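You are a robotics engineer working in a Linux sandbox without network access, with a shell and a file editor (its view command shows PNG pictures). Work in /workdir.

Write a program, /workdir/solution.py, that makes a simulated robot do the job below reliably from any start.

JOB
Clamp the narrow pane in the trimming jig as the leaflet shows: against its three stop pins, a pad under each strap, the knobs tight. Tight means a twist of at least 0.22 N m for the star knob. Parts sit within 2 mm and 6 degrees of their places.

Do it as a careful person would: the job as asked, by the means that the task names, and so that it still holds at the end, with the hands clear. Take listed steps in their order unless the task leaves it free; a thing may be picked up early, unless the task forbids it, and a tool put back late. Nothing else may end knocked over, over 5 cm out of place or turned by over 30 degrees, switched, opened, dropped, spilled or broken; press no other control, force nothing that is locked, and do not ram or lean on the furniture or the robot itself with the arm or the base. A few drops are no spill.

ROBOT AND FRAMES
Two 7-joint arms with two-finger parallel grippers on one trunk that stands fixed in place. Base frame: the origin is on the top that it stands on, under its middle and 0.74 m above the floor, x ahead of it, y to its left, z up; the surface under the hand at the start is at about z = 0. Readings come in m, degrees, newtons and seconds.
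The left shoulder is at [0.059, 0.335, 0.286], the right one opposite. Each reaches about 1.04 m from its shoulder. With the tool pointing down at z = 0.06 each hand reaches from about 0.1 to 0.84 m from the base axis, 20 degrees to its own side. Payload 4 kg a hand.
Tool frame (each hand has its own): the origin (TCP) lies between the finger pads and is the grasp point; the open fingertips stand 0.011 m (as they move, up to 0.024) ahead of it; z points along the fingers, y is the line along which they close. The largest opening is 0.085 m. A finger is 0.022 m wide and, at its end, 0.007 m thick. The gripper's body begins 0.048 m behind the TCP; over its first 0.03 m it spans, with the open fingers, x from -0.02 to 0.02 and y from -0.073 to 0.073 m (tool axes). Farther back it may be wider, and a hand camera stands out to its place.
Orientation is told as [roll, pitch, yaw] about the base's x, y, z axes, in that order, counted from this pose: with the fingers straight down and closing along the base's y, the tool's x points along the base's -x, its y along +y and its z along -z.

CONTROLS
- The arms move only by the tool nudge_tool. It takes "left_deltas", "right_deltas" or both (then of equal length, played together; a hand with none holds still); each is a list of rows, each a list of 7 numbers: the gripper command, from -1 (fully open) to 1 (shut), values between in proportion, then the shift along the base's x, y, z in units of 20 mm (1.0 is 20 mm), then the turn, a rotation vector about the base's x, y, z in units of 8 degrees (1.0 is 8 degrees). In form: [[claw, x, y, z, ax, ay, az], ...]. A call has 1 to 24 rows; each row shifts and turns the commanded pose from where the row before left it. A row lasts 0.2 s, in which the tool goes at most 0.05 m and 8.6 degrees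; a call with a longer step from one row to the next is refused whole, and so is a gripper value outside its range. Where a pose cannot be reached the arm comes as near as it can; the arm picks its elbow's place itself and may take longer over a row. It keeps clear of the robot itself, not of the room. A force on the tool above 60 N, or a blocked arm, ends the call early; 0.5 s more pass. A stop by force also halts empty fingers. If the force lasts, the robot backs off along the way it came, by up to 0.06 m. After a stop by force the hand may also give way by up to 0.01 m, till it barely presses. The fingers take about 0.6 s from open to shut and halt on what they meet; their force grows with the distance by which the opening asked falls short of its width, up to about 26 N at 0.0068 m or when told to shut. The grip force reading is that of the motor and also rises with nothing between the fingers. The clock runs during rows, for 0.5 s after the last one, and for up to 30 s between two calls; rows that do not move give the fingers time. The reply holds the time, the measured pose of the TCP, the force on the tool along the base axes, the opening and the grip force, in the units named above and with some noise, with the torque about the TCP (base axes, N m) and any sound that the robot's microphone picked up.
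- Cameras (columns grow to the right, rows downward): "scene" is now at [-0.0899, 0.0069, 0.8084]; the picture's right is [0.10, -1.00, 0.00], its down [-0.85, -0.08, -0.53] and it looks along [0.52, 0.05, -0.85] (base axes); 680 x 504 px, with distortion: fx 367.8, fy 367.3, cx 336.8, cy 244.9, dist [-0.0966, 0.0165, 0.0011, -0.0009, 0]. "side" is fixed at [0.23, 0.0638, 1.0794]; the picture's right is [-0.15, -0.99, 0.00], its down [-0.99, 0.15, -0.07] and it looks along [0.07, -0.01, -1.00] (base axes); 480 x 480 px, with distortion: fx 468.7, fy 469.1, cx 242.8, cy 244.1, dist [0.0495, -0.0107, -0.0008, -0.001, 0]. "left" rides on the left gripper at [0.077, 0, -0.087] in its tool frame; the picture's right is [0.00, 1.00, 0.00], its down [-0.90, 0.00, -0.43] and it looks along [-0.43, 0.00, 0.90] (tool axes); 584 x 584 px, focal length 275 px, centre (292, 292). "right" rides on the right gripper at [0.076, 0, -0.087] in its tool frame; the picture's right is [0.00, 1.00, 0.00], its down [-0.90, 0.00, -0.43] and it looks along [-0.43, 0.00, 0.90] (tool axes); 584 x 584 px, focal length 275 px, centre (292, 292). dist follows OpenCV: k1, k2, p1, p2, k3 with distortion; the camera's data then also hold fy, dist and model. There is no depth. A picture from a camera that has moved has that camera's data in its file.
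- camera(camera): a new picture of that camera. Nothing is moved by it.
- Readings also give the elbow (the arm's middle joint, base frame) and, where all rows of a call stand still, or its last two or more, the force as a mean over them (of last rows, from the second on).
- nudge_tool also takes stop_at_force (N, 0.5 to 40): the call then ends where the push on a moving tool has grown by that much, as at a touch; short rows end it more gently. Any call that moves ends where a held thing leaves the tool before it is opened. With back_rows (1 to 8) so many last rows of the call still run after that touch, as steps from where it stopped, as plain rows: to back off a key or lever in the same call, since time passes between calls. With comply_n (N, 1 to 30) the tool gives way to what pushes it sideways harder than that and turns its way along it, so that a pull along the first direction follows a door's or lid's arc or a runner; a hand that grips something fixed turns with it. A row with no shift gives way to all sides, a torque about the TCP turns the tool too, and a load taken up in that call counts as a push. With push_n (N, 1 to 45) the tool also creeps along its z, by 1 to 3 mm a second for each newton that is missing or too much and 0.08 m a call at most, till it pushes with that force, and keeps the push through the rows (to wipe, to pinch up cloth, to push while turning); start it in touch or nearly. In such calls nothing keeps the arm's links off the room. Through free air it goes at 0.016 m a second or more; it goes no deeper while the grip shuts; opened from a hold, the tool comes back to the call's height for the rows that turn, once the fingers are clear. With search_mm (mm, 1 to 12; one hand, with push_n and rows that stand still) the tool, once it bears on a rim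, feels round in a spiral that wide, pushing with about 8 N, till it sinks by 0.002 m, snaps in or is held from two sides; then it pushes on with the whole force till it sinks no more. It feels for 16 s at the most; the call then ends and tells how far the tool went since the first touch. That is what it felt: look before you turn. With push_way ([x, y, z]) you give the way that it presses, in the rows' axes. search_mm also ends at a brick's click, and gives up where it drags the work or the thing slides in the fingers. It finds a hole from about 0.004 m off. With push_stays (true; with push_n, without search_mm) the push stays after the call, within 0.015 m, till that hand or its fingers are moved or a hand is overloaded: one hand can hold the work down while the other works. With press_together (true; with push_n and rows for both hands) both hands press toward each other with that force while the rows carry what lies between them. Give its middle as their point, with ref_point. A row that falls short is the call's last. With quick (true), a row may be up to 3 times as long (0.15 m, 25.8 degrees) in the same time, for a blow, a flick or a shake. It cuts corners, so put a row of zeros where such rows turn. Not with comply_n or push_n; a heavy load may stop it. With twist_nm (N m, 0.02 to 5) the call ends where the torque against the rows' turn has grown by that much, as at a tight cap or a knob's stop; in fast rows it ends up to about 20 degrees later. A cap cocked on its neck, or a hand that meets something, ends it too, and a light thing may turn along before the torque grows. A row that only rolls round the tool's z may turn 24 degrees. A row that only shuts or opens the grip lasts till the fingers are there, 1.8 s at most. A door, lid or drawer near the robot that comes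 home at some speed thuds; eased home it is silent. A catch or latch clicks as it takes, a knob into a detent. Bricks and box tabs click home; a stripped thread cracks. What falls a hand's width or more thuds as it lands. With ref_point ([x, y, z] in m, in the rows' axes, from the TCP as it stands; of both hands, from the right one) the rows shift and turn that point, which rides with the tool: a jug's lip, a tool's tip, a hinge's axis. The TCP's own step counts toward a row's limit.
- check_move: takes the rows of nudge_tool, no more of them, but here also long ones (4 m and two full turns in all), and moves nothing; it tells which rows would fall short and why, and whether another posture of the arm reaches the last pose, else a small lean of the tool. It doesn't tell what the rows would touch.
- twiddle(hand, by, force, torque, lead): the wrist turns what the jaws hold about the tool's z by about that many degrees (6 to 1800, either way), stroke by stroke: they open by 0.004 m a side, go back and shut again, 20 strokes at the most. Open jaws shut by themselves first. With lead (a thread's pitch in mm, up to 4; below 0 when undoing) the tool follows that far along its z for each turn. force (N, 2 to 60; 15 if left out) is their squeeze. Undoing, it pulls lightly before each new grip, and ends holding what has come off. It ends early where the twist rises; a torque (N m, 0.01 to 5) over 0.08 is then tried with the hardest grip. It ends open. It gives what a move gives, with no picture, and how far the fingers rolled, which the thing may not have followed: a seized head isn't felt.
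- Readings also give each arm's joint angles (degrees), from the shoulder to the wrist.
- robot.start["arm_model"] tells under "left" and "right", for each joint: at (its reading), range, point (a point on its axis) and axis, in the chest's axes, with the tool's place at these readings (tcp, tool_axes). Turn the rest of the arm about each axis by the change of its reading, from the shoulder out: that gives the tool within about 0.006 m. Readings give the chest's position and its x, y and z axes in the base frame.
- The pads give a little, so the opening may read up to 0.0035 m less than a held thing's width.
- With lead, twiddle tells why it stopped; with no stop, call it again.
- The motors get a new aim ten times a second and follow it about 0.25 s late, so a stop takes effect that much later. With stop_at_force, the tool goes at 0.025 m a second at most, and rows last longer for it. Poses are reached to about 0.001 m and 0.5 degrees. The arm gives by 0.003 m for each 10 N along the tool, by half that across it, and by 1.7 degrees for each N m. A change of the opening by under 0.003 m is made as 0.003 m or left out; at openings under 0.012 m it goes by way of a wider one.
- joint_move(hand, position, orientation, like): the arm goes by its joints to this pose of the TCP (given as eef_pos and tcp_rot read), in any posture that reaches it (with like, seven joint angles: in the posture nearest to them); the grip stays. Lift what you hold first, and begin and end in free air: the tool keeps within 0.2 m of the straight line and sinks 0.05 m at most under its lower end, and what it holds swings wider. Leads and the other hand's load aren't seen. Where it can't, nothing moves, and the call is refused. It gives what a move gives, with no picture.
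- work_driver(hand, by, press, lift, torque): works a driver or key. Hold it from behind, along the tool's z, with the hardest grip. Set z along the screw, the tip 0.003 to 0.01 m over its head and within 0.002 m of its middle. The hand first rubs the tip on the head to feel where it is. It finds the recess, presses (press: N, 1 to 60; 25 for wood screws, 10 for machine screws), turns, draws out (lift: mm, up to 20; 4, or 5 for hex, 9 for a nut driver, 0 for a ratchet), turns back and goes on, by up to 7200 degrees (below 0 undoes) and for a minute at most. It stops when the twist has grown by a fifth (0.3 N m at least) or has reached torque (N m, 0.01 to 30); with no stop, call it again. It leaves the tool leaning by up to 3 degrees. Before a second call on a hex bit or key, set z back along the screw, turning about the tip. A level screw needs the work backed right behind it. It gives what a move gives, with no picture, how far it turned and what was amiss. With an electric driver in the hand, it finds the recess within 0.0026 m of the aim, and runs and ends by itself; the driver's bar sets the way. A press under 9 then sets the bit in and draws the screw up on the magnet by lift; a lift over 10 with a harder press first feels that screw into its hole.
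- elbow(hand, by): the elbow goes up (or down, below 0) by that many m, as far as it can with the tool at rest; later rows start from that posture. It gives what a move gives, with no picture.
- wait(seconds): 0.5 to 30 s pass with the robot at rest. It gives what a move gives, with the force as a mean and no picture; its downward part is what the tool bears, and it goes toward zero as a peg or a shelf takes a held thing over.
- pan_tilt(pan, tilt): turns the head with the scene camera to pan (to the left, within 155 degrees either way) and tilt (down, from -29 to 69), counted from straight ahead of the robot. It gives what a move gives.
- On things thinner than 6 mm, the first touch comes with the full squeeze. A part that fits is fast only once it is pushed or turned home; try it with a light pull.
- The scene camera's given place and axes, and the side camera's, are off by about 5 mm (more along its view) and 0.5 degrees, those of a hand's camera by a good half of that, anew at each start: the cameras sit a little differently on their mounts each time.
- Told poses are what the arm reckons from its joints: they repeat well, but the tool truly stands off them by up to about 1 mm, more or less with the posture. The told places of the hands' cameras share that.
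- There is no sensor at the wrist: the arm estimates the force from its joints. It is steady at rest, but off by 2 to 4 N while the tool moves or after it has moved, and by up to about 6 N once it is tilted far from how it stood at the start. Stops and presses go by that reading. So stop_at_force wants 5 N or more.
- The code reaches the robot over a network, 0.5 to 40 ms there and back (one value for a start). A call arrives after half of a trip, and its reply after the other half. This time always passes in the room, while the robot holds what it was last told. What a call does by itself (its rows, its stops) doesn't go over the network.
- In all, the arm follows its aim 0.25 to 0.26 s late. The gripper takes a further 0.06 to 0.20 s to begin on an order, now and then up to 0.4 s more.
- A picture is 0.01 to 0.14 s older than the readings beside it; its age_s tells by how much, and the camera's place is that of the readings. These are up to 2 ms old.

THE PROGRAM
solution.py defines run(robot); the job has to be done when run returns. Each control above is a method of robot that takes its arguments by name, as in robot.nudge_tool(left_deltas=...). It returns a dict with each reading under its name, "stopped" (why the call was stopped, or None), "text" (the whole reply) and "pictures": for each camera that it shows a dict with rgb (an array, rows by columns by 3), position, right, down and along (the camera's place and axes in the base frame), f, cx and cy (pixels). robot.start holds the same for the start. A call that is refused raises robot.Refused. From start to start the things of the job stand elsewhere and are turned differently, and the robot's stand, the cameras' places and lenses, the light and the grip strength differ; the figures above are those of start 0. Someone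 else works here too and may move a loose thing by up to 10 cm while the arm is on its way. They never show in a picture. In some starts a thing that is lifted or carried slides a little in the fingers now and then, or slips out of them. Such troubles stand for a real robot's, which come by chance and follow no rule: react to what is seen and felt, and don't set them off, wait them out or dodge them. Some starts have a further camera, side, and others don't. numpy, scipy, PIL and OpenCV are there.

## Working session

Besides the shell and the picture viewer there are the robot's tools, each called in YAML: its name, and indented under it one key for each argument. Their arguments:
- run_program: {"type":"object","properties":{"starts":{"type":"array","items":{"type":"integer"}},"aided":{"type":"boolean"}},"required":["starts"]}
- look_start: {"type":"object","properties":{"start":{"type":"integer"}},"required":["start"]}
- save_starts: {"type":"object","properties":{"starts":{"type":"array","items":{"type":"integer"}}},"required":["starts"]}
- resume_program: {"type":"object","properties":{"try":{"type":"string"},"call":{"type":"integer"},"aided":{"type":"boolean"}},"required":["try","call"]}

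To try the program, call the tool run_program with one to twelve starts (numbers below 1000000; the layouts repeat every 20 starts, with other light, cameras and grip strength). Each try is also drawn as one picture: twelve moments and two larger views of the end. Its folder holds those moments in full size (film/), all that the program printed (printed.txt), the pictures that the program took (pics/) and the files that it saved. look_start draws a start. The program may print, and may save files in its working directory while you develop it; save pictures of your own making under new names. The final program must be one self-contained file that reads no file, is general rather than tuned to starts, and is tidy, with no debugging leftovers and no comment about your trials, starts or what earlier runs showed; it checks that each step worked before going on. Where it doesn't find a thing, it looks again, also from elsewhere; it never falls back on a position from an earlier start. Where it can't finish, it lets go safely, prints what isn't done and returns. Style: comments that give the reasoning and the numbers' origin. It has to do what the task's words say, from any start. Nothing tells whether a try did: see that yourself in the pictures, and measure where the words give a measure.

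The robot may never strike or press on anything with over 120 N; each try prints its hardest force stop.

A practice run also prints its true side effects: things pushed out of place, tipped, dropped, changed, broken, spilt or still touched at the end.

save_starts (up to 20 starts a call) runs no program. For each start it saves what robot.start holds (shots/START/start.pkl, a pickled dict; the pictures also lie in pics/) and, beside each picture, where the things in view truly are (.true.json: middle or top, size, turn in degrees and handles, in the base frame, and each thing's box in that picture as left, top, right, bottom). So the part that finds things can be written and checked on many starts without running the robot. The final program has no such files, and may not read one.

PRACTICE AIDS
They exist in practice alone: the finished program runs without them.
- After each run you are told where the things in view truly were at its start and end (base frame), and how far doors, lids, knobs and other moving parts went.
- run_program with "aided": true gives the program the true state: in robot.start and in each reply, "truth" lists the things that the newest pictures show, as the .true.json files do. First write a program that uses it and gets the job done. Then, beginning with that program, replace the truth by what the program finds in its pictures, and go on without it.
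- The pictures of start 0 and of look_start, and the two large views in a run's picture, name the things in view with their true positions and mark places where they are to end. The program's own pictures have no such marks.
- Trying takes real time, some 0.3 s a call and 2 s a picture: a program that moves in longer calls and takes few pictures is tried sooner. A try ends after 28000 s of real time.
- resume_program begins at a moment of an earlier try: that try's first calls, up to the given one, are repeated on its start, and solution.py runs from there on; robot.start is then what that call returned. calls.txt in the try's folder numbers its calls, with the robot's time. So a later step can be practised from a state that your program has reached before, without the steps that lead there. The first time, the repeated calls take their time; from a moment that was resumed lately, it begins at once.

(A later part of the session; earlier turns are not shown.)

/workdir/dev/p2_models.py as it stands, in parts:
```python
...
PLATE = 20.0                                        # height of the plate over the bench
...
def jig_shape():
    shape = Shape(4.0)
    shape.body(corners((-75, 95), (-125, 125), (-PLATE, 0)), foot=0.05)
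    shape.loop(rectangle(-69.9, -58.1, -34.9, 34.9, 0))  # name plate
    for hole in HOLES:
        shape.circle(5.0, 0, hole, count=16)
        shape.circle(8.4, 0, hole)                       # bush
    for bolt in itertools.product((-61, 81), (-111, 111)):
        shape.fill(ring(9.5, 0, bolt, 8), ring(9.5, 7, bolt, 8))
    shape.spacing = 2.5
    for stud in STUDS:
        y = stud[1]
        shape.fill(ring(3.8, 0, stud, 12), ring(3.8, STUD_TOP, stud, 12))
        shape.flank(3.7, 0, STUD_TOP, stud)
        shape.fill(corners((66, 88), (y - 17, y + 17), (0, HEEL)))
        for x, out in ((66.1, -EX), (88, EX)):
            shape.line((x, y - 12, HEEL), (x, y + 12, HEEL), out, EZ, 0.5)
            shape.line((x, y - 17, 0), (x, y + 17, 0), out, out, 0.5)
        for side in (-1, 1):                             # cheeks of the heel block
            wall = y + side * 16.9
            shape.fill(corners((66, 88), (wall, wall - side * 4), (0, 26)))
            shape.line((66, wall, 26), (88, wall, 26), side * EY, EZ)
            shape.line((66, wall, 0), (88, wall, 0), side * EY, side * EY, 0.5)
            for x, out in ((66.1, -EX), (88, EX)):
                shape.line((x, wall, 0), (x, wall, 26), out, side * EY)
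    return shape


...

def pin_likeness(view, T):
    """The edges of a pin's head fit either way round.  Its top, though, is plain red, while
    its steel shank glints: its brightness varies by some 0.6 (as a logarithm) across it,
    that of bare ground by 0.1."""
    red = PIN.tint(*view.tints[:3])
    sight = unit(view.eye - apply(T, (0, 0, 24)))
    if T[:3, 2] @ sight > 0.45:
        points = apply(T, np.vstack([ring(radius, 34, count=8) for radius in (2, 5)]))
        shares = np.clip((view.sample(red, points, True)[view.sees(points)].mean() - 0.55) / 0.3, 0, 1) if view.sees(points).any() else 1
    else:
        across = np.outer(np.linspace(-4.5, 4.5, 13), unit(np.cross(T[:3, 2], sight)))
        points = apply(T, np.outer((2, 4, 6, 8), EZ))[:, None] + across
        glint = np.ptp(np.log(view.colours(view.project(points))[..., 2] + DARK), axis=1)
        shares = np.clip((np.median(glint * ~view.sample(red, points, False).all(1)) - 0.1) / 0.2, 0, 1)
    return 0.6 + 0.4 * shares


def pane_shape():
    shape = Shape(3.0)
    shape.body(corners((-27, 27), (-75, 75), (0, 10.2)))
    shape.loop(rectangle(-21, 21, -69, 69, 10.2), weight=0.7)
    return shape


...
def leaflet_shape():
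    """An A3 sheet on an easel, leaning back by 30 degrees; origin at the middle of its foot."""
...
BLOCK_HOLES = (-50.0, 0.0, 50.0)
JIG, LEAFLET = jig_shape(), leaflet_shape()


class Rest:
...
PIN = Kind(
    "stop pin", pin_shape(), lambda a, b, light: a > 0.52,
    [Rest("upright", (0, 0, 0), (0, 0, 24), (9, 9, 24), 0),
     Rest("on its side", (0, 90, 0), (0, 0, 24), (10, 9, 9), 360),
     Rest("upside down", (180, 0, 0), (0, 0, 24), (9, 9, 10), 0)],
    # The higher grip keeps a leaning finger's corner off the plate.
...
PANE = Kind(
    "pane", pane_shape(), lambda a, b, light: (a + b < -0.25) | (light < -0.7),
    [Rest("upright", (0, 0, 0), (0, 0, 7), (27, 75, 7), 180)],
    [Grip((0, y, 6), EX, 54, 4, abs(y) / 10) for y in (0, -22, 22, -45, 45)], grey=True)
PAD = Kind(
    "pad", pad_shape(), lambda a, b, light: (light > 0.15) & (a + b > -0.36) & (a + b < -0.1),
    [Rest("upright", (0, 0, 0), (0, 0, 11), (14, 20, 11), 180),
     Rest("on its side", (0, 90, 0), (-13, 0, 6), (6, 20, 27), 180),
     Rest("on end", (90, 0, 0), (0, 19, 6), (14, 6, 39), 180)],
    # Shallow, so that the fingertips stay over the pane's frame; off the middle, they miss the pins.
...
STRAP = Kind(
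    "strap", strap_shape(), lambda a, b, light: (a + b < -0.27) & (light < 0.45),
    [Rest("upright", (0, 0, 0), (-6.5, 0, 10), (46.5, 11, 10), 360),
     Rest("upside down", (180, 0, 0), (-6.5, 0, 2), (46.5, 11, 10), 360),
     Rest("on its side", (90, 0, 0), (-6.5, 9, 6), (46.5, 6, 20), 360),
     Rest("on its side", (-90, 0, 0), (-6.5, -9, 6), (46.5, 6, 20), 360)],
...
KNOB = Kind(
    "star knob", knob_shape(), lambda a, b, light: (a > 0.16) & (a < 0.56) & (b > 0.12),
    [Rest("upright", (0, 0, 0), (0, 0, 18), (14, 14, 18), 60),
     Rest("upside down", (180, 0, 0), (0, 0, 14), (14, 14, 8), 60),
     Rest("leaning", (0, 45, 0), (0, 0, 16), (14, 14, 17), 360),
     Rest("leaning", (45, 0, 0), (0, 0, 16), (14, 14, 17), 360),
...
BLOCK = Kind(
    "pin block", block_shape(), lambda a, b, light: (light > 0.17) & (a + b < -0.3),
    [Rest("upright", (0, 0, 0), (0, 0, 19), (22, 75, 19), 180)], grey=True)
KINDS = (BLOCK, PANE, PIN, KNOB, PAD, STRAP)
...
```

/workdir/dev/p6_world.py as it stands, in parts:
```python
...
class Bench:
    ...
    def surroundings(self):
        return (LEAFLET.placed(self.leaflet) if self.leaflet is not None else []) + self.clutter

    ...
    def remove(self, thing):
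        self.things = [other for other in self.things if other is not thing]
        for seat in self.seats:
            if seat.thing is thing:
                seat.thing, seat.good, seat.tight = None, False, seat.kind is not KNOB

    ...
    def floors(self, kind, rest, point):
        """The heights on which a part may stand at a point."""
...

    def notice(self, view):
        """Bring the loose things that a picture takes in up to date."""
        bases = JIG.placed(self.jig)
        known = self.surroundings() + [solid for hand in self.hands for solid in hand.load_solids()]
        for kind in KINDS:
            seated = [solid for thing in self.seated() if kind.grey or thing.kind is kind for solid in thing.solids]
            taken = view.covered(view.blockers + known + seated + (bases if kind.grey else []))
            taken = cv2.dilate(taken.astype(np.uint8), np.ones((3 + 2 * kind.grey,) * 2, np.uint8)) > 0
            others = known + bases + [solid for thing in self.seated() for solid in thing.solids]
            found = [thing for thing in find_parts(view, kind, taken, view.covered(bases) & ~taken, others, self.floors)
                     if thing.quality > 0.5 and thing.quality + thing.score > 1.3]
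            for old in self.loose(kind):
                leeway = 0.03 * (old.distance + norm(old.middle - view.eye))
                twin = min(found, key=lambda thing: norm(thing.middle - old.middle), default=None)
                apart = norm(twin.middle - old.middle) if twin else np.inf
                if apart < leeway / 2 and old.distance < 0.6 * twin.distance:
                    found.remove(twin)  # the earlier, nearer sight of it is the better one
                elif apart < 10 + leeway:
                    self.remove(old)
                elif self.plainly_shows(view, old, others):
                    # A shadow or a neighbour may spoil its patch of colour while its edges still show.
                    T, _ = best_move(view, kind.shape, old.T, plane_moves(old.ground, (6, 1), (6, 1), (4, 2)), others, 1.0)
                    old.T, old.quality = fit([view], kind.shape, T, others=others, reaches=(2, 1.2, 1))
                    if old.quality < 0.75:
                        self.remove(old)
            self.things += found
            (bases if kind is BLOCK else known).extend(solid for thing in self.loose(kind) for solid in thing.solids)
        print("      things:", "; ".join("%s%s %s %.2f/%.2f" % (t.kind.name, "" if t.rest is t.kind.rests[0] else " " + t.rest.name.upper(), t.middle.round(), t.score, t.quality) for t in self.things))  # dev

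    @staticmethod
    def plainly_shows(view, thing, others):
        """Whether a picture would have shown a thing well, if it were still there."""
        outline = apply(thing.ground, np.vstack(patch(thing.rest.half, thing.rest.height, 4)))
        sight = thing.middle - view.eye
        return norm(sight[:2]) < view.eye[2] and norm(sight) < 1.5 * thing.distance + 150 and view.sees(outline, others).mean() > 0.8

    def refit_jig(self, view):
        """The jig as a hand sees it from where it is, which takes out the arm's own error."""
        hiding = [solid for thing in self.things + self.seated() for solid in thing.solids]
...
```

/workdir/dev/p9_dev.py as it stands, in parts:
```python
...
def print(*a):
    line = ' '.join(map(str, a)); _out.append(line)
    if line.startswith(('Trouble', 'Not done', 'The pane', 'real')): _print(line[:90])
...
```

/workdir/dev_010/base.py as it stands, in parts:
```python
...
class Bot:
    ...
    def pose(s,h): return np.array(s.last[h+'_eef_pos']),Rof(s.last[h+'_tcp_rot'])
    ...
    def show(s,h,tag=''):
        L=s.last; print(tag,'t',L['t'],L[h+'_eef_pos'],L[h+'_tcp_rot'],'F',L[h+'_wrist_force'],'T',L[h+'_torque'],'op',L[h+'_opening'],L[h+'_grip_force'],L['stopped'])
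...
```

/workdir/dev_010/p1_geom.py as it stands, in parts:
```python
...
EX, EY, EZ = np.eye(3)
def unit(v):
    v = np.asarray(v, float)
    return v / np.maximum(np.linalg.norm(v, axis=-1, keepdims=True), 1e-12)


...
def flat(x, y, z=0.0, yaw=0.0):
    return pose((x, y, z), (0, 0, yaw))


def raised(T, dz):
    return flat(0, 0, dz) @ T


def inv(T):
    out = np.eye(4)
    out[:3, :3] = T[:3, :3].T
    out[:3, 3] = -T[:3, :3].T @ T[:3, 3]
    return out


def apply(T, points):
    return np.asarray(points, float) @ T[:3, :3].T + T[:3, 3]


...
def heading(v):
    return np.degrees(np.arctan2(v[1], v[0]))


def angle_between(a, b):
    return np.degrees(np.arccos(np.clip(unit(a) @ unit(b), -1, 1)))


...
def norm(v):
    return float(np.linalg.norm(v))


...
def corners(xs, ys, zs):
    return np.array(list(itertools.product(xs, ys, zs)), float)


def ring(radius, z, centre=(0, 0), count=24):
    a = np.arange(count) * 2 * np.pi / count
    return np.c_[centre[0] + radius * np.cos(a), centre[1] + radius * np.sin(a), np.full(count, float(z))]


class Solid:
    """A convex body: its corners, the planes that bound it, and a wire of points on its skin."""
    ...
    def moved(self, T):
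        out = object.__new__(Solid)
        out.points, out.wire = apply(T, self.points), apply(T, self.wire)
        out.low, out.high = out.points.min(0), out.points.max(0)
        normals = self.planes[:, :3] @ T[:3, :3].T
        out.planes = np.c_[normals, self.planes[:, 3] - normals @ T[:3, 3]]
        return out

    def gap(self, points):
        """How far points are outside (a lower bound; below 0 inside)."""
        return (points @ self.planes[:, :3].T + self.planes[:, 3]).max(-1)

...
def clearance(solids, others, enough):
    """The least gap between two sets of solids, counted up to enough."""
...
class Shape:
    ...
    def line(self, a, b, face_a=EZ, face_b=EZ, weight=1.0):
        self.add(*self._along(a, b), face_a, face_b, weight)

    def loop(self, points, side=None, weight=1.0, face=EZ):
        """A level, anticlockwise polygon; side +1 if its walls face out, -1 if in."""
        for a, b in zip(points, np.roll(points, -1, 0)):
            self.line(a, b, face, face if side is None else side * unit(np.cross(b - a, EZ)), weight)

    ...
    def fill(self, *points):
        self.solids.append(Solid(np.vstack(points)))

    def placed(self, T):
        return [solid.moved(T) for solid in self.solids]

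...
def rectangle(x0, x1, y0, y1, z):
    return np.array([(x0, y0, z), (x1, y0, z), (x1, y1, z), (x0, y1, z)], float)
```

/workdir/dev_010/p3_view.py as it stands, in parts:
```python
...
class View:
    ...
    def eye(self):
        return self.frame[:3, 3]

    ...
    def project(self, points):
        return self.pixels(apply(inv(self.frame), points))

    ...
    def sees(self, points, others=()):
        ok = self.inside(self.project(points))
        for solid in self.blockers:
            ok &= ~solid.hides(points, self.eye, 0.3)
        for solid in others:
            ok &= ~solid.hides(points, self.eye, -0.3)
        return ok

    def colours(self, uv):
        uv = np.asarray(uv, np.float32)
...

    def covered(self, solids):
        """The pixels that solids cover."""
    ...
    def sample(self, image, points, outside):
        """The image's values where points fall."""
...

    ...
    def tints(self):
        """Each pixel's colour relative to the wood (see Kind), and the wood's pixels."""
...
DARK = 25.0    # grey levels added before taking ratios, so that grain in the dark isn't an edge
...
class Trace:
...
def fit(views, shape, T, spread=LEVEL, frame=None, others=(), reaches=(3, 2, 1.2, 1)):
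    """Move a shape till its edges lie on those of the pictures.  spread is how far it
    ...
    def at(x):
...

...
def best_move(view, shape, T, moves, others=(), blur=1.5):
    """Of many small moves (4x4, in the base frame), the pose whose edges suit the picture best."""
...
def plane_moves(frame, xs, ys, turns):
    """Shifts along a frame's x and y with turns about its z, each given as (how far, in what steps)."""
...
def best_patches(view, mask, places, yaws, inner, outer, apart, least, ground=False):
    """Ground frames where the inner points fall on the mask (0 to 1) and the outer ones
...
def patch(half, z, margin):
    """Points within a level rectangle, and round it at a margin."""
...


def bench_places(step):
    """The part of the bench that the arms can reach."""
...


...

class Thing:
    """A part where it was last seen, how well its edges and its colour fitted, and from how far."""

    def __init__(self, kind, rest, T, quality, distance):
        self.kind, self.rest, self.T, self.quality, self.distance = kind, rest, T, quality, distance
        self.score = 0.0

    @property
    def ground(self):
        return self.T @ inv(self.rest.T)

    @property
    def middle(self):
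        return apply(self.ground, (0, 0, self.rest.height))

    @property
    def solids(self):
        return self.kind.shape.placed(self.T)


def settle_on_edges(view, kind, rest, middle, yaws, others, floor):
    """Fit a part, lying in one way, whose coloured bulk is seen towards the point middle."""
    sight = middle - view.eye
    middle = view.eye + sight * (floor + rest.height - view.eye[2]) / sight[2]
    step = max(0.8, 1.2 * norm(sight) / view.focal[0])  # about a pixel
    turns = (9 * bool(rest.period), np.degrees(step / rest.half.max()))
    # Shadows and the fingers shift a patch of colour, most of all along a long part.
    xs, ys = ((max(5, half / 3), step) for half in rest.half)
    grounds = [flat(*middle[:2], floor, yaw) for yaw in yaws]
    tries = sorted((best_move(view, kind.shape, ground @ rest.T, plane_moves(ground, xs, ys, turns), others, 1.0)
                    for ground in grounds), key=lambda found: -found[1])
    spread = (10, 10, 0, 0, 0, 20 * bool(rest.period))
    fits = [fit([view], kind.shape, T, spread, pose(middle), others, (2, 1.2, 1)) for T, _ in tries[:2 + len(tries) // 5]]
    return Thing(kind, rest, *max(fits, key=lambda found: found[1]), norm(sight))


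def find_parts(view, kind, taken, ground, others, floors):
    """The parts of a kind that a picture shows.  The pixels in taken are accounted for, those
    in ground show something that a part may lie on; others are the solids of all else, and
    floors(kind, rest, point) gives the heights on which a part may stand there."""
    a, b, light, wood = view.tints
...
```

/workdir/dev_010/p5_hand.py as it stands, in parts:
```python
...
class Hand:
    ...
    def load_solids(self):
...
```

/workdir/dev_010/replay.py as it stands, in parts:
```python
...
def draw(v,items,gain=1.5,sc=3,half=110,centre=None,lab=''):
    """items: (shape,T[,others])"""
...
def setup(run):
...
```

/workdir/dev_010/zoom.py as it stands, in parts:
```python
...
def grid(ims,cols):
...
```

```bash
cd /workdir; cat > dev/ed.py <<'E'
def sub(f,a,b):
    f='/workdir/dev/'+f; s=open(f).read(); assert s.count(a)==1,(f,a,s.count(a)); open(f,'w').write(s.replace(a,b))
def between(f,a,b,new):
    """replace from the start of a up to the start of b"""
    f='/workdir/dev/'+f; s=open(f).read(); assert s.count(a)==1,(f,a,s.count(a)); i=s.index(a); j=s.index(b,i) if b else len(s)
    open(f,'w').write(s[:i]+new+s[j:])
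E
cd dev; python3 - <<'E'
from ed import *
sub('p2_models.py','''    shape.loop(rectangle(-69.9, -58.1, -34.9, 34.9, 0))  # name plate
''','''    shape.loop(rectangle(-69.9, -58.1, -34.9, 34.9, 0))  # name plate
    shape.fill(corners((-69.9, -58.1), (-34.9, 34.9), (-1, 0)))
''')
sub('p2_models.py','''JIG, LEAFLET = jig_shape(), leaflet_shape()
''','''JIG, LEAFLET = jig_shape(), leaflet_shape()
PLATE_TOP = Solid(corners((-73, 93), (-123, 123), (-0.1, 0)))
''')
between('p2_models.py','def pin_likeness','def pane_shape','''def pin_likeness(view, T):
    """The edges of a pin's head fit either way round.  Its top, though, is plain red, while
    its steel shank glints: its brightness varies by some 0.6 (as a logarithm) across it,
    that of bare ground by 0.1."""
    red = PIN.tint(*view.tints[:3])
    sight = unit(view.eye - apply(T, (0, 0, 24)))
    if T[:3, 2] @ sight > 0.45:
        points = apply(T, np.vstack([ring(radius, 34, count=8) for radius in (2, 5)]))
        share = ((view.sample(red, points, True) | ~view.sees(points)).mean() - 0.55) / 0.3
    else:
        across = np.outer(np.linspace(-4.5, 4.5, 13), unit(np.cross(T[:3, 2], sight)))
        points = apply(T, np.outer((2, 4, 6, 8), EZ))[:, None] + across
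        glint = np.ptp(np.log(view.colours(view.project(points))[..., 2] + DARK), axis=1)
        share = (np.median(glint * ~view.sample(red, points, False).all(1)) - 0.1) / 0.2
    return 0.6 + 0.4 * np.clip(share, 0, 1)


''')
between('p3_view.py','class Thing:',None,'''class Thing:
    """A part where it was last seen, how well its edges and its colour fitted, and from how far.
    One that leans on others is askew; rest is then the nearest way of lying."""

    def __init__(self, kind, rest, T, quality, distance, askew=False):
        self.kind, self.rest, self.T, self.quality, self.distance = kind, rest, T, quality, distance
        self.askew, self.score = askew, 0.0

    @property
    def ground(self):
        return self.T @ inv(self.rest.T)

    @property
    def middle(self):
        return apply(self.ground, (0, 0, self.rest.height))

    @property
    def solids(self):
        return self.kind.shape.placed(self.T)

    def refit(self, views, others, up=0.0):
        """Fit it to more pictures, within its way of lying, and up to so far above or below."""
        spread = (5, 5, 5, 5, 5, 5) if self.askew else (5, 5, up, 0, 0, 10 * bool(self.rest.period))
        self.T, self.quality = fit(views, self.kind.shape, self.T, spread, pose(self.middle), others)


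def on_sight_line(view, point, z):
    return view.eye + (point - view.eye) * (z - view.eye[2]) / (point[2] - view.eye[2])


def patch_moves(ground, rest, step):
    """The moves to try about a patch of colour.  Shadows and the fingers shift it, most of all along a long part."""
    xs, ys = ((max(5, half / 3), step) for half in rest.half)
    return plane_moves(ground, xs, ys, (9 * bool(rest.period), np.degrees(step / rest.half.max())))


def start_yaws(kind, rest, yaw, step):
    """The patch of an oblong part tells its direction, but for half a turn."""
    return yaw + np.arange(0, rest.period, 180) if kind.rests[0].period >= 180 else np.arange(0, rest.period or 1, step)


def fit_lying(view, kind, rest, middle, yaw, others, floor):
    """Fit a part, lying in one way, whose coloured bulk is seen towards the point middle."""
    middle = on_sight_line(view, middle, floor + rest.height)
    distance = norm(middle - view.eye)
    step = max(0.8, 1.2 * distance / view.focal[0])  # about a pixel
    grounds = [flat(*middle[:2], floor, turn) for turn in start_yaws(kind, rest, yaw, 18)]
    tries = sorted((best_move(view, kind.shape, ground @ rest.T, patch_moves(ground, rest, step), others, 1.0)
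                    for ground in grounds), key=lambda found: -found[1])
    spread = (10, 10, 0, 0, 0, 20 * bool(rest.period))
    fits = [fit([view], kind.shape, T, spread, pose(middle), others, (2, 1.2, 1)) for T, _ in tries[:2 + len(tries) // 5]]
    return Thing(kind, rest, *max(fits, key=lambda found: found[1]), distance)


TILTS = np.vstack([np.zeros(3), ring(14, 0, count=6), ring(30, 0, count=12)[1::2]])


def fit_askew(view, kind, middle, yaw, others):
    """The fits of a part that may lean on others: in any attitude, at any height on the sight line."""
    middle = on_sight_line(view, middle, 30)
    distance, tries = norm(middle - view.eye), []
    lifts = np.array([pose(on_sight_line(view, middle, z) - middle) for z in (15, 30, 45, 60)])
    for rest in kind.rests:
        for turn in start_yaws(kind, rest, yaw, 24):
            frame = flat(*middle, turn)
            moves = (lifts[:, None] @ patch_moves(frame, rest, (2.5 + rest.half.max() / 30) * distance / view.focal[0])).reshape(-1, 4, 4)
            tries += [best_move(view, kind.shape, frame @ pose(turn=tilt) @ raised(rest.T, -rest.height), moves, blur=2.0) for tilt in TILTS]
    things = []
    for T, _ in sorted(tries, key=lambda found: -found[1])[:14]:
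        for reaches in ((5, 3, 2), (2, 1.2, 1)):
            T, quality = fit([view], kind.shape, T, (15,) * 6, pose(on_sight_line(view, middle, T[2, 3])), others, reaches)
        thing = Thing(kind, max(kind.rests, key=lambda rest: T[2, :3] @ rest.T[2, :3]), T, quality, distance, True)
        # It can neither float nor sink into anything; one picture tells the height within some 5 mm.
        if abs(min(clearance(thing.solids, others, 9), *(solid.low[2] for solid in thing.solids))) < 6:
            things.append(thing)
    return things


def find_parts(view, kind, taken, ground, bare, others, floors, askew):
    """The parts of a kind that a picture shows.  The pixels in taken are accounted for, those in
    ground show something that a part may lie on, and those in bare show that none does; others
    are the solids of all else, and floors(kind, rest, point) gives the heights on which a part
    may lie there.  With askew, a part that fits poorly is also tried leaning on others."""
    a, b, light, wood = view.tints
    seen = kind.tint(a, b, light) & ~bare
    bench = np.zeros(wood.shape, np.uint8)
    solid_wood = cv2.findNonZero(cv2.erode(wood.astype(np.uint8), np.ones((7, 7), np.uint8)) | ground)
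    if solid_wood is not None:
        cv2.fillConvexPoly(bench, cv2.convexHull(solid_wood), 1)
    mask = np.where(taken, 0.4, seen).astype(np.float32) * bench
    upright = kind.rests[0]
    places = bench_places(3 if upright.half.max() < 30 else 5)
    places = places[np.linalg.norm((places - view.eye)[:, :2], axis=1) < 1.25 * view.eye[2]]
    near = cv2.dilate((seen & ~taken).astype(np.uint8), np.ones((5, 5), np.uint8)) & bench
    places = places[view.sample(near, places + upright.height * EZ, 0) > 0]
    # What shows against the jig or the block is looked for at their height, on the same sight line.
    sights = view.eye - places - upright.height * EZ
    places += sights * (PLATE / sights[:, 2] * view.sample(ground, places + upright.height * EZ, 0))[:, None]
    yaws = np.arange(0, 180, 7.5 if upright.half.max() > 30 else 15) if upright.period >= 180 else [0]
    things = []
    for place, score in best_patches(view, mask, places, yaws, *patch(upright.half, upright.height, 8),
                                     1.6 * upright.half.min(), 0.3 if askew else 0.45, ground):
        middle, yaw = apply(place, upright.height * EZ), heading(place[:, 0])
        if any(view.sample(view.covered(thing.solids), middle, False) for thing in things if thing.quality > 0.6):
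            continue
        options = []
        for rest in kind.rests:
            options += [fit_lying(view, kind, rest, middle, yaw, others, floor) for floor in floors(kind, rest, middle)]
            # Parts mostly lie upright; other ways are tried only where that fits poorly.
            if max(thing.quality for thing in options) > 0.8:
                break
        else:
            if askew and min(solid.gap(middle) for solid in others) < norm(upright.half) + 12:
                options += fit_askew(view, kind, middle, yaw, others)
        best = max(options, key=lambda thing: thing.quality + 0.08 * (thing.rest is upright) - 0.1 * thing.askew)
        best.score = score
        things.append(best)
    return things
''')
between('p6_world.py','    def notice(self','    @staticmethod\n    def plainly','''    def notice(self, view, wanted=None):
        """Bring the loose things that a picture takes in up to date, taking more pains over the wanted kind."""
        bases, seated = JIG.placed(self.jig), [solid for thing in self.seated() for solid in thing.solids]
        known = self.surroundings() + [solid for hand in self.hands for solid in hand.load_solids()]
        top = view.covered([PLATE_TOP.moved(self.jig)]) & ~view.covered(bases[1:] + seated + view.blockers)
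        bare = bare_plate(view, top)
        for kind in KINDS:
            taken = view.covered(view.blockers + known + [solid for thing in self.seated() if thing.kind is kind for solid in thing.solids])
            if kind.grey:
                taken |= view.covered(bases + seated) & ~top
            taken = cv2.dilate(taken.astype(np.uint8), np.ones((3 + 2 * kind.grey,) * 2, np.uint8)) > 0
            others = known + bases + seated
            found = find_parts(view, kind, taken, view.covered(bases), bare, others, self.floors, kind is wanted)
            found = [thing for thing in found if thing.quality > (0.7 if thing.askew else np.clip(1.3 - thing.score, 0.5, 0.75))]
            for old in self.loose(kind):
                leeway = 0.03 * (old.distance + norm(old.middle - view.eye))
                twin = min(found, key=lambda thing: norm(thing.middle - old.middle), default=None)
                apart = norm(twin.middle - old.middle) if twin else np.inf
                if apart < leeway / 2 and old.distance < 0.6 * twin.distance:
                    found.remove(twin)  # the earlier, nearer sight of it is the better one
                elif apart < 10 + leeway:
                    self.remove(old)
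                elif self.plainly_shows(view, old, others):
                    # A shadow or a neighbour may spoil its patch of colour while its edges still show.
                    old.refit([view], others)
                    if old.quality < 0.75:
                        self.remove(old)
            self.things += found
            (bases if kind is BLOCK else known).extend(solid for thing in self.loose(kind) for solid in thing.solids)
        print("      things:", "; ".join("%s%s%s %s %.2f/%.2f" % (t.kind.name, "" if t.rest is t.kind.rests[0] else " " + t.rest.name.upper(), " ASKEW" * t.askew, t.middle.round(), t.score, t.quality) for t in self.things))  # dev

''')
sub('p3_view.py','''class Thing:''','''def bare_plate(view, top):
    """Which of the pixels of the plate's top show nothing on it.  It is bluer than a strap by 0.1
    or more, and keeps its hue within 0.03; the pane is green, with a darker frame and glints."""
    a, b, light, _ = view.tints
    if not top.any():
        return top
    return top & (np.abs(a - np.median(a[top])) + np.abs(b - np.median(b[top])) < 0.055) & (np.abs(light) < 0.5)


class Thing:''')
E
cat > t_fall.py <<'E'
import sys,re,time; exec(open('/workdir/dev/replay.py').read())
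NAMES={'stop pin':PIN,'narrow framed pane':PANE,'plywood pad':PAD,'short clamp strap':STRAP,'star knob':KNOB,'pin block':BLOCK}
CENTRE={PIN:(0,0,17),PANE:(0,0,5.1),PAD:(0,0,6),STRAP:(-6.5,0,6),KNOB:(0,0,11),BLOCK:(0,0,10)}
def state(b,l):
    """seats from the truth; returns the loose truths"""
    loose=[]
    for s in b.seats: s.thing=None
    for t in l['read']['truth_of']:
        if t['name']=='leaflet':
            T=flat(*(1000*np.array(t['centre'][:2])),0,t['yaw']+90); b.leaflet=T@flat(-96.5,0)
        if t['name'] not in NAMES: continue
        k=NAMES[t['name']]; c=1000*np.array(t['centre'])
        for s in b.seats:
            T=b.jig@s.pose
            if s.kind is k and t['tilt']<3 and norm((apply(T,CENTRE[k])-c)*(1,1,0.3 if k is KNOB else 1))<5.5:
                s.thing=Thing(k,k.rests[0],pose((c-apply(T,CENTRE[k]))*(1,1,k is KNOB))@T,1,0); s.good=True; break
        else: loose.append((k,c,t))
    return loose
if __name__=='__main__':
    ims=[]; _p=print
    for d in sorted(glob.glob('/workdir/runs/%s*'%sys.argv[1])):
        txt=open(d+'/dev.txt').read()
        if 'DROPPED' not in txt: continue
        L,job,b=setup(os.path.basename(d))
        for m in re.finditer(r'Trouble: DROPPED (.*?)\.\n.*?\[pic (\d+)',txt,re.S):
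            if len(sys.argv)>2 and m[1] not in sys.argv[2:]: continue
            kind=[k for k in KINDS if k.name==m[1]][0]
            for i in (int(m[2]),int(m[2])+1):
                l=L['log'][i]
                loose=[x for x in state(b,l) if x[0] is kind]
                if not loose: continue
                k,c,t=min(loose,key=lambda x:norm(x[1]-b.jig[:3,3]))
                b.things=[]; v=at(b,i); t0=time.time(); print=lambda *a:None
                b.notice(v,kind); print=_p
                th=min(b.loose(kind),key=lambda th:norm(apply(th.T,CENTRE[k])-c),default=None)
                false=[(x.kind.name,x.middle.round(),round(x.quality,2),round(x.score,2)) for x in b.things if not any(kk is x.kind and norm(apply(x.T,CENTRE[kk])-cc)<15 for kk,cc,_ in state(b,l)) and norm(x.middle-b.jig[:3,3])<200]
                s='%s %d %s true %s tilt %d'%(d[-4:],i,kind.name,c,t['tilt'])
                if th and norm(apply(th.T,CENTRE[k])-c)<40:
                    print(s,'| err',(apply(th.T,CENTRE[k])-c).round(1),'tilt %.0f'%angle_between(th.T[:3,2],EZ),th.rest.name,'ASKEW'*th.askew,'%.2f/%.2f'%(th.score,th.quality),'%.1fs'%(time.time()-t0),false or '')
                    ims.append(draw(v,[(kind.shape,th.T)],centre=v.project(c),half=110,sc=1.5,lab='%s %d'%(d[-4:],i)))
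                else:
                    print(s,'| NOT FOUND','%.1fs'%(time.time()-t0),false or ''); ims.append(draw(v,[],centre=np.clip(v.project(c),0,583),half=110,sc=1.5,lab='%s %d none'%(d[-4:],i)))
    cv2.imwrite('/workdir/pics/m.png',grid(ims,6))
E
python3 t_fall.py 011
```

```text
1000 18 stop pin true [358. 216.  29.] tilt 90 | err [-0.1  0.5 -0. ] tilt 90 on its side  0.80/0.92 2.8s 
1000 19 stop pin true [358. 216.  29.] tilt 90 | err [-0.3  0.8 -0. ] tilt 90 on its side  0.80/0.94 8.1s 
1000 32 stop pin true [424. 142.  57.] tilt 0 | err [ -6.2   0.2 -20. ] tilt 0 upright  1.00/0.88 2.5s [('stop pin', array([418., 142.,  44.]), np.float64(0.88), np.float64(1.0))]
1000 33 stop pin true [424. 142.  57.] tilt 0 | err [ 0.4 -0.6  0.4] tilt 0 upright ASKEW 1.00/0.95 10.0s 
1001 12 stop pin true [338. 151.  29.] tilt 90 | err [ 0.1  0.7 -0. ] tilt 90 on its side  1.00/0.75 9.5s 
1001 13 stop pin true [338. 151.  29.] tilt 90 | err [ 0.   0.4 -0. ] tilt 90 on its side  0.78/0.93 4.3s 
1001 26 stop pin true [454. 159.   9.] tilt 90 | err [-0.7  1.1 -0. ] tilt 90 on its side  0.83/0.83 4.5s 
1001 27 stop pin true [454. 159.   9.] tilt 90 | err [-0.1  0.2 -0. ] tilt 90 on its side  0.94/0.83 2.2s 
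1001 44 stop pin true [334. 105.  37.] tilt 0 | err [-0.   0.4 -0. ] tilt 0 upright  0.78/0.91 0.4s 
1001 45 stop pin true [334. 105.  37.] tilt 0 | err [-0.1  0.5 -0. ] tilt 0 upright  0.74/0.94 4.1s 
1002 26 stop pin true [202.  -5.   9.] tilt 90 | err [-2.1  0.9 -0. ] tilt 90 on its side  0.89/0.84 2.8s 
1002 27 stop pin true [202.  -5.   9.] tilt 90 | NOT FOUND 8.3s 
1002 134 stop pin true [232. -33.   9.] tilt 90 | err [-0.4  0.9  0. ] tilt 90 on its side  1.00/0.82 1.4s 
1002 135 stop pin true [232. -33.   9.] tilt 90 | err [-0.7  0.4 -0. ] tilt 90 on its side  0.78/0.81 1.4s 
1003 30 pane true [330. 135.  29.] tilt 19 | NOT FOUND 17.7s 
1003 31 pane true [330. 135.  29.] tilt 19 | NOT FOUND 9.9s 
1005 21 stop pin true [382. -92.  29.] tilt 90 | err [-0.5 -0.1 -0. ] tilt 90 on its side  0.86/0.92 1.4s 
1005 22 stop pin true [382. -92.  29.] tilt 90 | err [0.5 0.3 0. ] tilt 90 on its side  0.86/0.93 1.6s 
1005 41 pane true [ 361. -124.   37.] tilt 9 | err [-0.6  0.8  0.1] tilt 9 upright ASKEW 0.76/0.89 4.7s 
1005 42 pane true [ 361. -124.   37.] tilt 9 | err [-1.3  2.1 -4.9] tilt 4 upright ASKEW 0.78/0.78 3.2s 
1006 12 stop pin true [405. 278.   9.] tilt 90 | err [-0.1 -0.1 -0. ] tilt 90 on its side  0.83/0.76 4.7s 
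1006 13 stop pin true [405. 278.   9.] tilt 90 | err [0.5 0.  0. ] tilt 90 on its side  0.94/0.75 3.0s 
1006 30 stop pin true [311. 121.  29.] tilt 90 | err [ 0.3  0.1 -0. ] tilt 90 on its side  1.00/0.80 7.9s 
1006 31 stop pin true [311. 121.  29.] tilt 90 | err [ 0.3 -0.5 -0. ] tilt 90 on its side  0.78/0.91 1.5s 
1006 209 pane true [318. 236.  25.] tilt 15 | err [ 0.9 -0.8 -0.1] tilt 16 upright ASKEW 0.82/0.90 4.7s 
1006 210 pane true [318. 236.  25.] tilt 15 | NOT FOUND 10.0s 
1007 12 stop pin true [489. 114.  23.] tilt 0 | err [-0.4  1.6 -0. ] tilt 0 upright  0.78/0.95 4.2s 
1007 13 stop pin true [489. 114.  23.] tilt 0 | NOT FOUND 0.9s 
1007 28 stop pin true [331. -54.  29.] tilt 90 | err [ 0.3  0.4 -0. ] tilt 90 on its side  0.89/0.82 1.6s 
1007 29 stop pin true [331. -54.  29.] tilt 90 | err [ 1.2  0.9 -0. ] tilt 90 on its side  0.78/0.91 2.1s 
1007 38 pane true [232.  80.   5.] tilt 0 | err [-0.1 -0.4  0.1] tilt 0 upright  0.88/0.71 10.3s 
1007 39 pane true [232.  80.   5.] tilt 0 | err [ 0.  -0.2  0.1] tilt 0 upright  0.95/0.89 2.8s 
1007 48 pad true [209. -16.   6.] tilt 0 | err [ 0.6 -0.6 -0. ] tilt 0 upright  0.95/0.87 0.4s 
1007 49 pad true [209. -16.   6.] tilt 0 | err [ 0.1 -0.7 -0. ] tilt 0 upright  1.00/0.92 0.7s 
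1007 58 pad true [ 311. -151.    6.] tilt 0 | err [ 0.   0.5 -0. ] tilt 0 upright  1.00/0.86 1.5s 
1007 59 pad true [ 311. -151.    6.] tilt 0 | err [-0.3  0.6 -0. ] tilt 0 upright  1.00/0.90 2.0s 
1007 68 strap true [397.  -3.  34.] tilt 170 | err [ 0.3 -0.3 -0.6] tilt 171 upside down ASKEW 0.63/0.77 15.0s 
1007 69 strap true [397.  -3.  34.] tilt 170 | err [-0.1 -0.  -0.2] tilt 170 upside down ASKEW 0.56/0.80 14.1s 
1010 51 strap true [423. -98.  29.] tilt 161 | err [-0.5  0.2  0.4] tilt 161 upside down ASKEW 0.79/0.88 15.0s 
1010 52 strap true [423. -98.  29.] tilt 161 | err [-0.9  0.7 -0.4] tilt 161 upside down ASKEW 0.57/0.94 27.2s 
1012 12 stop pin true [417. 177.   9.] tilt 90 | err [ 1.4  0.4 -0. ] tilt 90 on its side  1.00/0.77 8.5s 
1012 13 stop pin true [417. 177.   9.] tilt 90 | err [ 0.9 -0.4 -0. ] tilt 90 on its side  1.00/0.80 7.4s 
1016 12 stop pin true [527.  39.   9.] tilt 90 | err [-0.6 -0.1 -0. ] tilt 90 on its side  0.78/0.76 1.8s 
1016 13 stop pin true [527.  39.   9.] tilt 90 | err [ 0.4  0.6 -0. ] tilt 90 on its side  0.89/0.83 1.9s 
1018 36 pad true [296.  52.  34.] tilt 90 | err [-0.   0.2 -0. ] tilt 90 on its side  0.50/0.80 1.6s 
1018 37 pad true [296.  52.  34.] tilt 90 | err [ 0.1  0.8 -0. ] tilt 90 on its side  0.55/0.91 1.1s 
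1018 54 strap true [413.  -6.  26.] tilt 0 | err [-0.4  0.1  0. ] tilt 0 upright  0.72/0.80 2.7s 
1018 55 strap true [413.  -6.  26.] tilt 0 | NOT FOUND 51.8s 
```

```bash
cd /workdir/dev; cat > t_dbg.py <<'E'
import sys; sys.argv=sys.argv[:1]+['none']+sys.argv[1:]; __name__='x'; exec(open('/workdir/dev/t_fall.py').read())
ims=[]
_bp=best_patches
def best_patches(view,mask,*a,**k):
    r=_bp(view,mask,*a,**k)
    if CUR[0]:
        im=np.ascontiguousarray((0.5*view.rgb[:,:,::-1]+120*mask[...,None]).clip(0,255).astype('u1'))
        for T,s in r:
            p=view.project(apply(T,[(-K.rests[0].half[0],-K.rests[0].half[1],K.rests[0].height),(-K.rests[0].half[0],K.rests[0].half[1],K.rests[0].height),(K.rests[0].half[0],K.rests[0].half[1],K.rests[0].height),(K.rests[0].half[0],-K.rests[0].half[1],K.rests[0].height)])).astype(np.int32)
            cv2.polylines(im,[p],True,(0,0,255)); cv2.putText(im,'%.2f'%s,tuple(p[0].tolist()),0,0.4,(0,255,255))
        ims.append(im)
    return r
_fp=find_parts; CUR=[0]
def find_parts(view,kind,*a):
    CUR[0]=kind is K; r=_fp(view,kind,*a)
    if CUR[0]:
        for t in r: print('  ',t.rest.name,t.askew,t.middle.round(),'%.0f'%angle_between(t.T[:3,2],EZ),round(t.score,2),round(t.quality,2))
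        ims.append(draw(view,[(kind.shape,t.T) for t in r],centre=(292,292),half=292,sc=1))
    return r
for a in sys.argv[2:]:
    run,i,k=a.split(':'); K={'pin':PIN,'pane':PANE,'pad':PAD,'strap':STRAP,'knob':KNOB}[k]
    L,job,b=setup(run); i=int(i); state(b,L['log'][i]); v=at(b,i); print(a); b.notice(v,K)
cv2.imwrite('/workdir/pics/m.png',grid(ims[0::2]+ims[1::2],len(ims)//2))
E
python3 t_dbg.py 011_start1003:30:pane 011_start1006:210:pane 011_start1018:55:strap | cut -c1-250
```

```text
011_start1003:30:pane
   upright False [326. 135.   7.] 0 0.84 0.49
   upright False [329. 168.   7.] 0 0.45 0.47
   upright True [332. 120.  47.] 31 0.41 0.47
      things: 
011_start1006:210:pane
   upright False [312. 237.   7.] 0 0.58 0.62
   upright True [443. -19.  38.] 32 0.34 0.47
   upright False [ 326. -196.    7.] 0 0.34 0.21
      things: pad [289. -72.  11.] 1.00/0.88; strap [417. -66.  10.] 0.86/0.85; strap [ 338. -184.   10.] 0.69/0.84
011_start1018:55:strap
   upright False [ 404. -120.   10.] 0 0.96 0.82
   upright False [432.   3.  30.] 0 0.43 0.34
   upside down True [442.   5.  59.] 147 0.4 0.52
   upright False [431. -19.  37.] 0 0.39 0.3
      things: strap [ 404. -120.   10.] 0.96/0.82
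```

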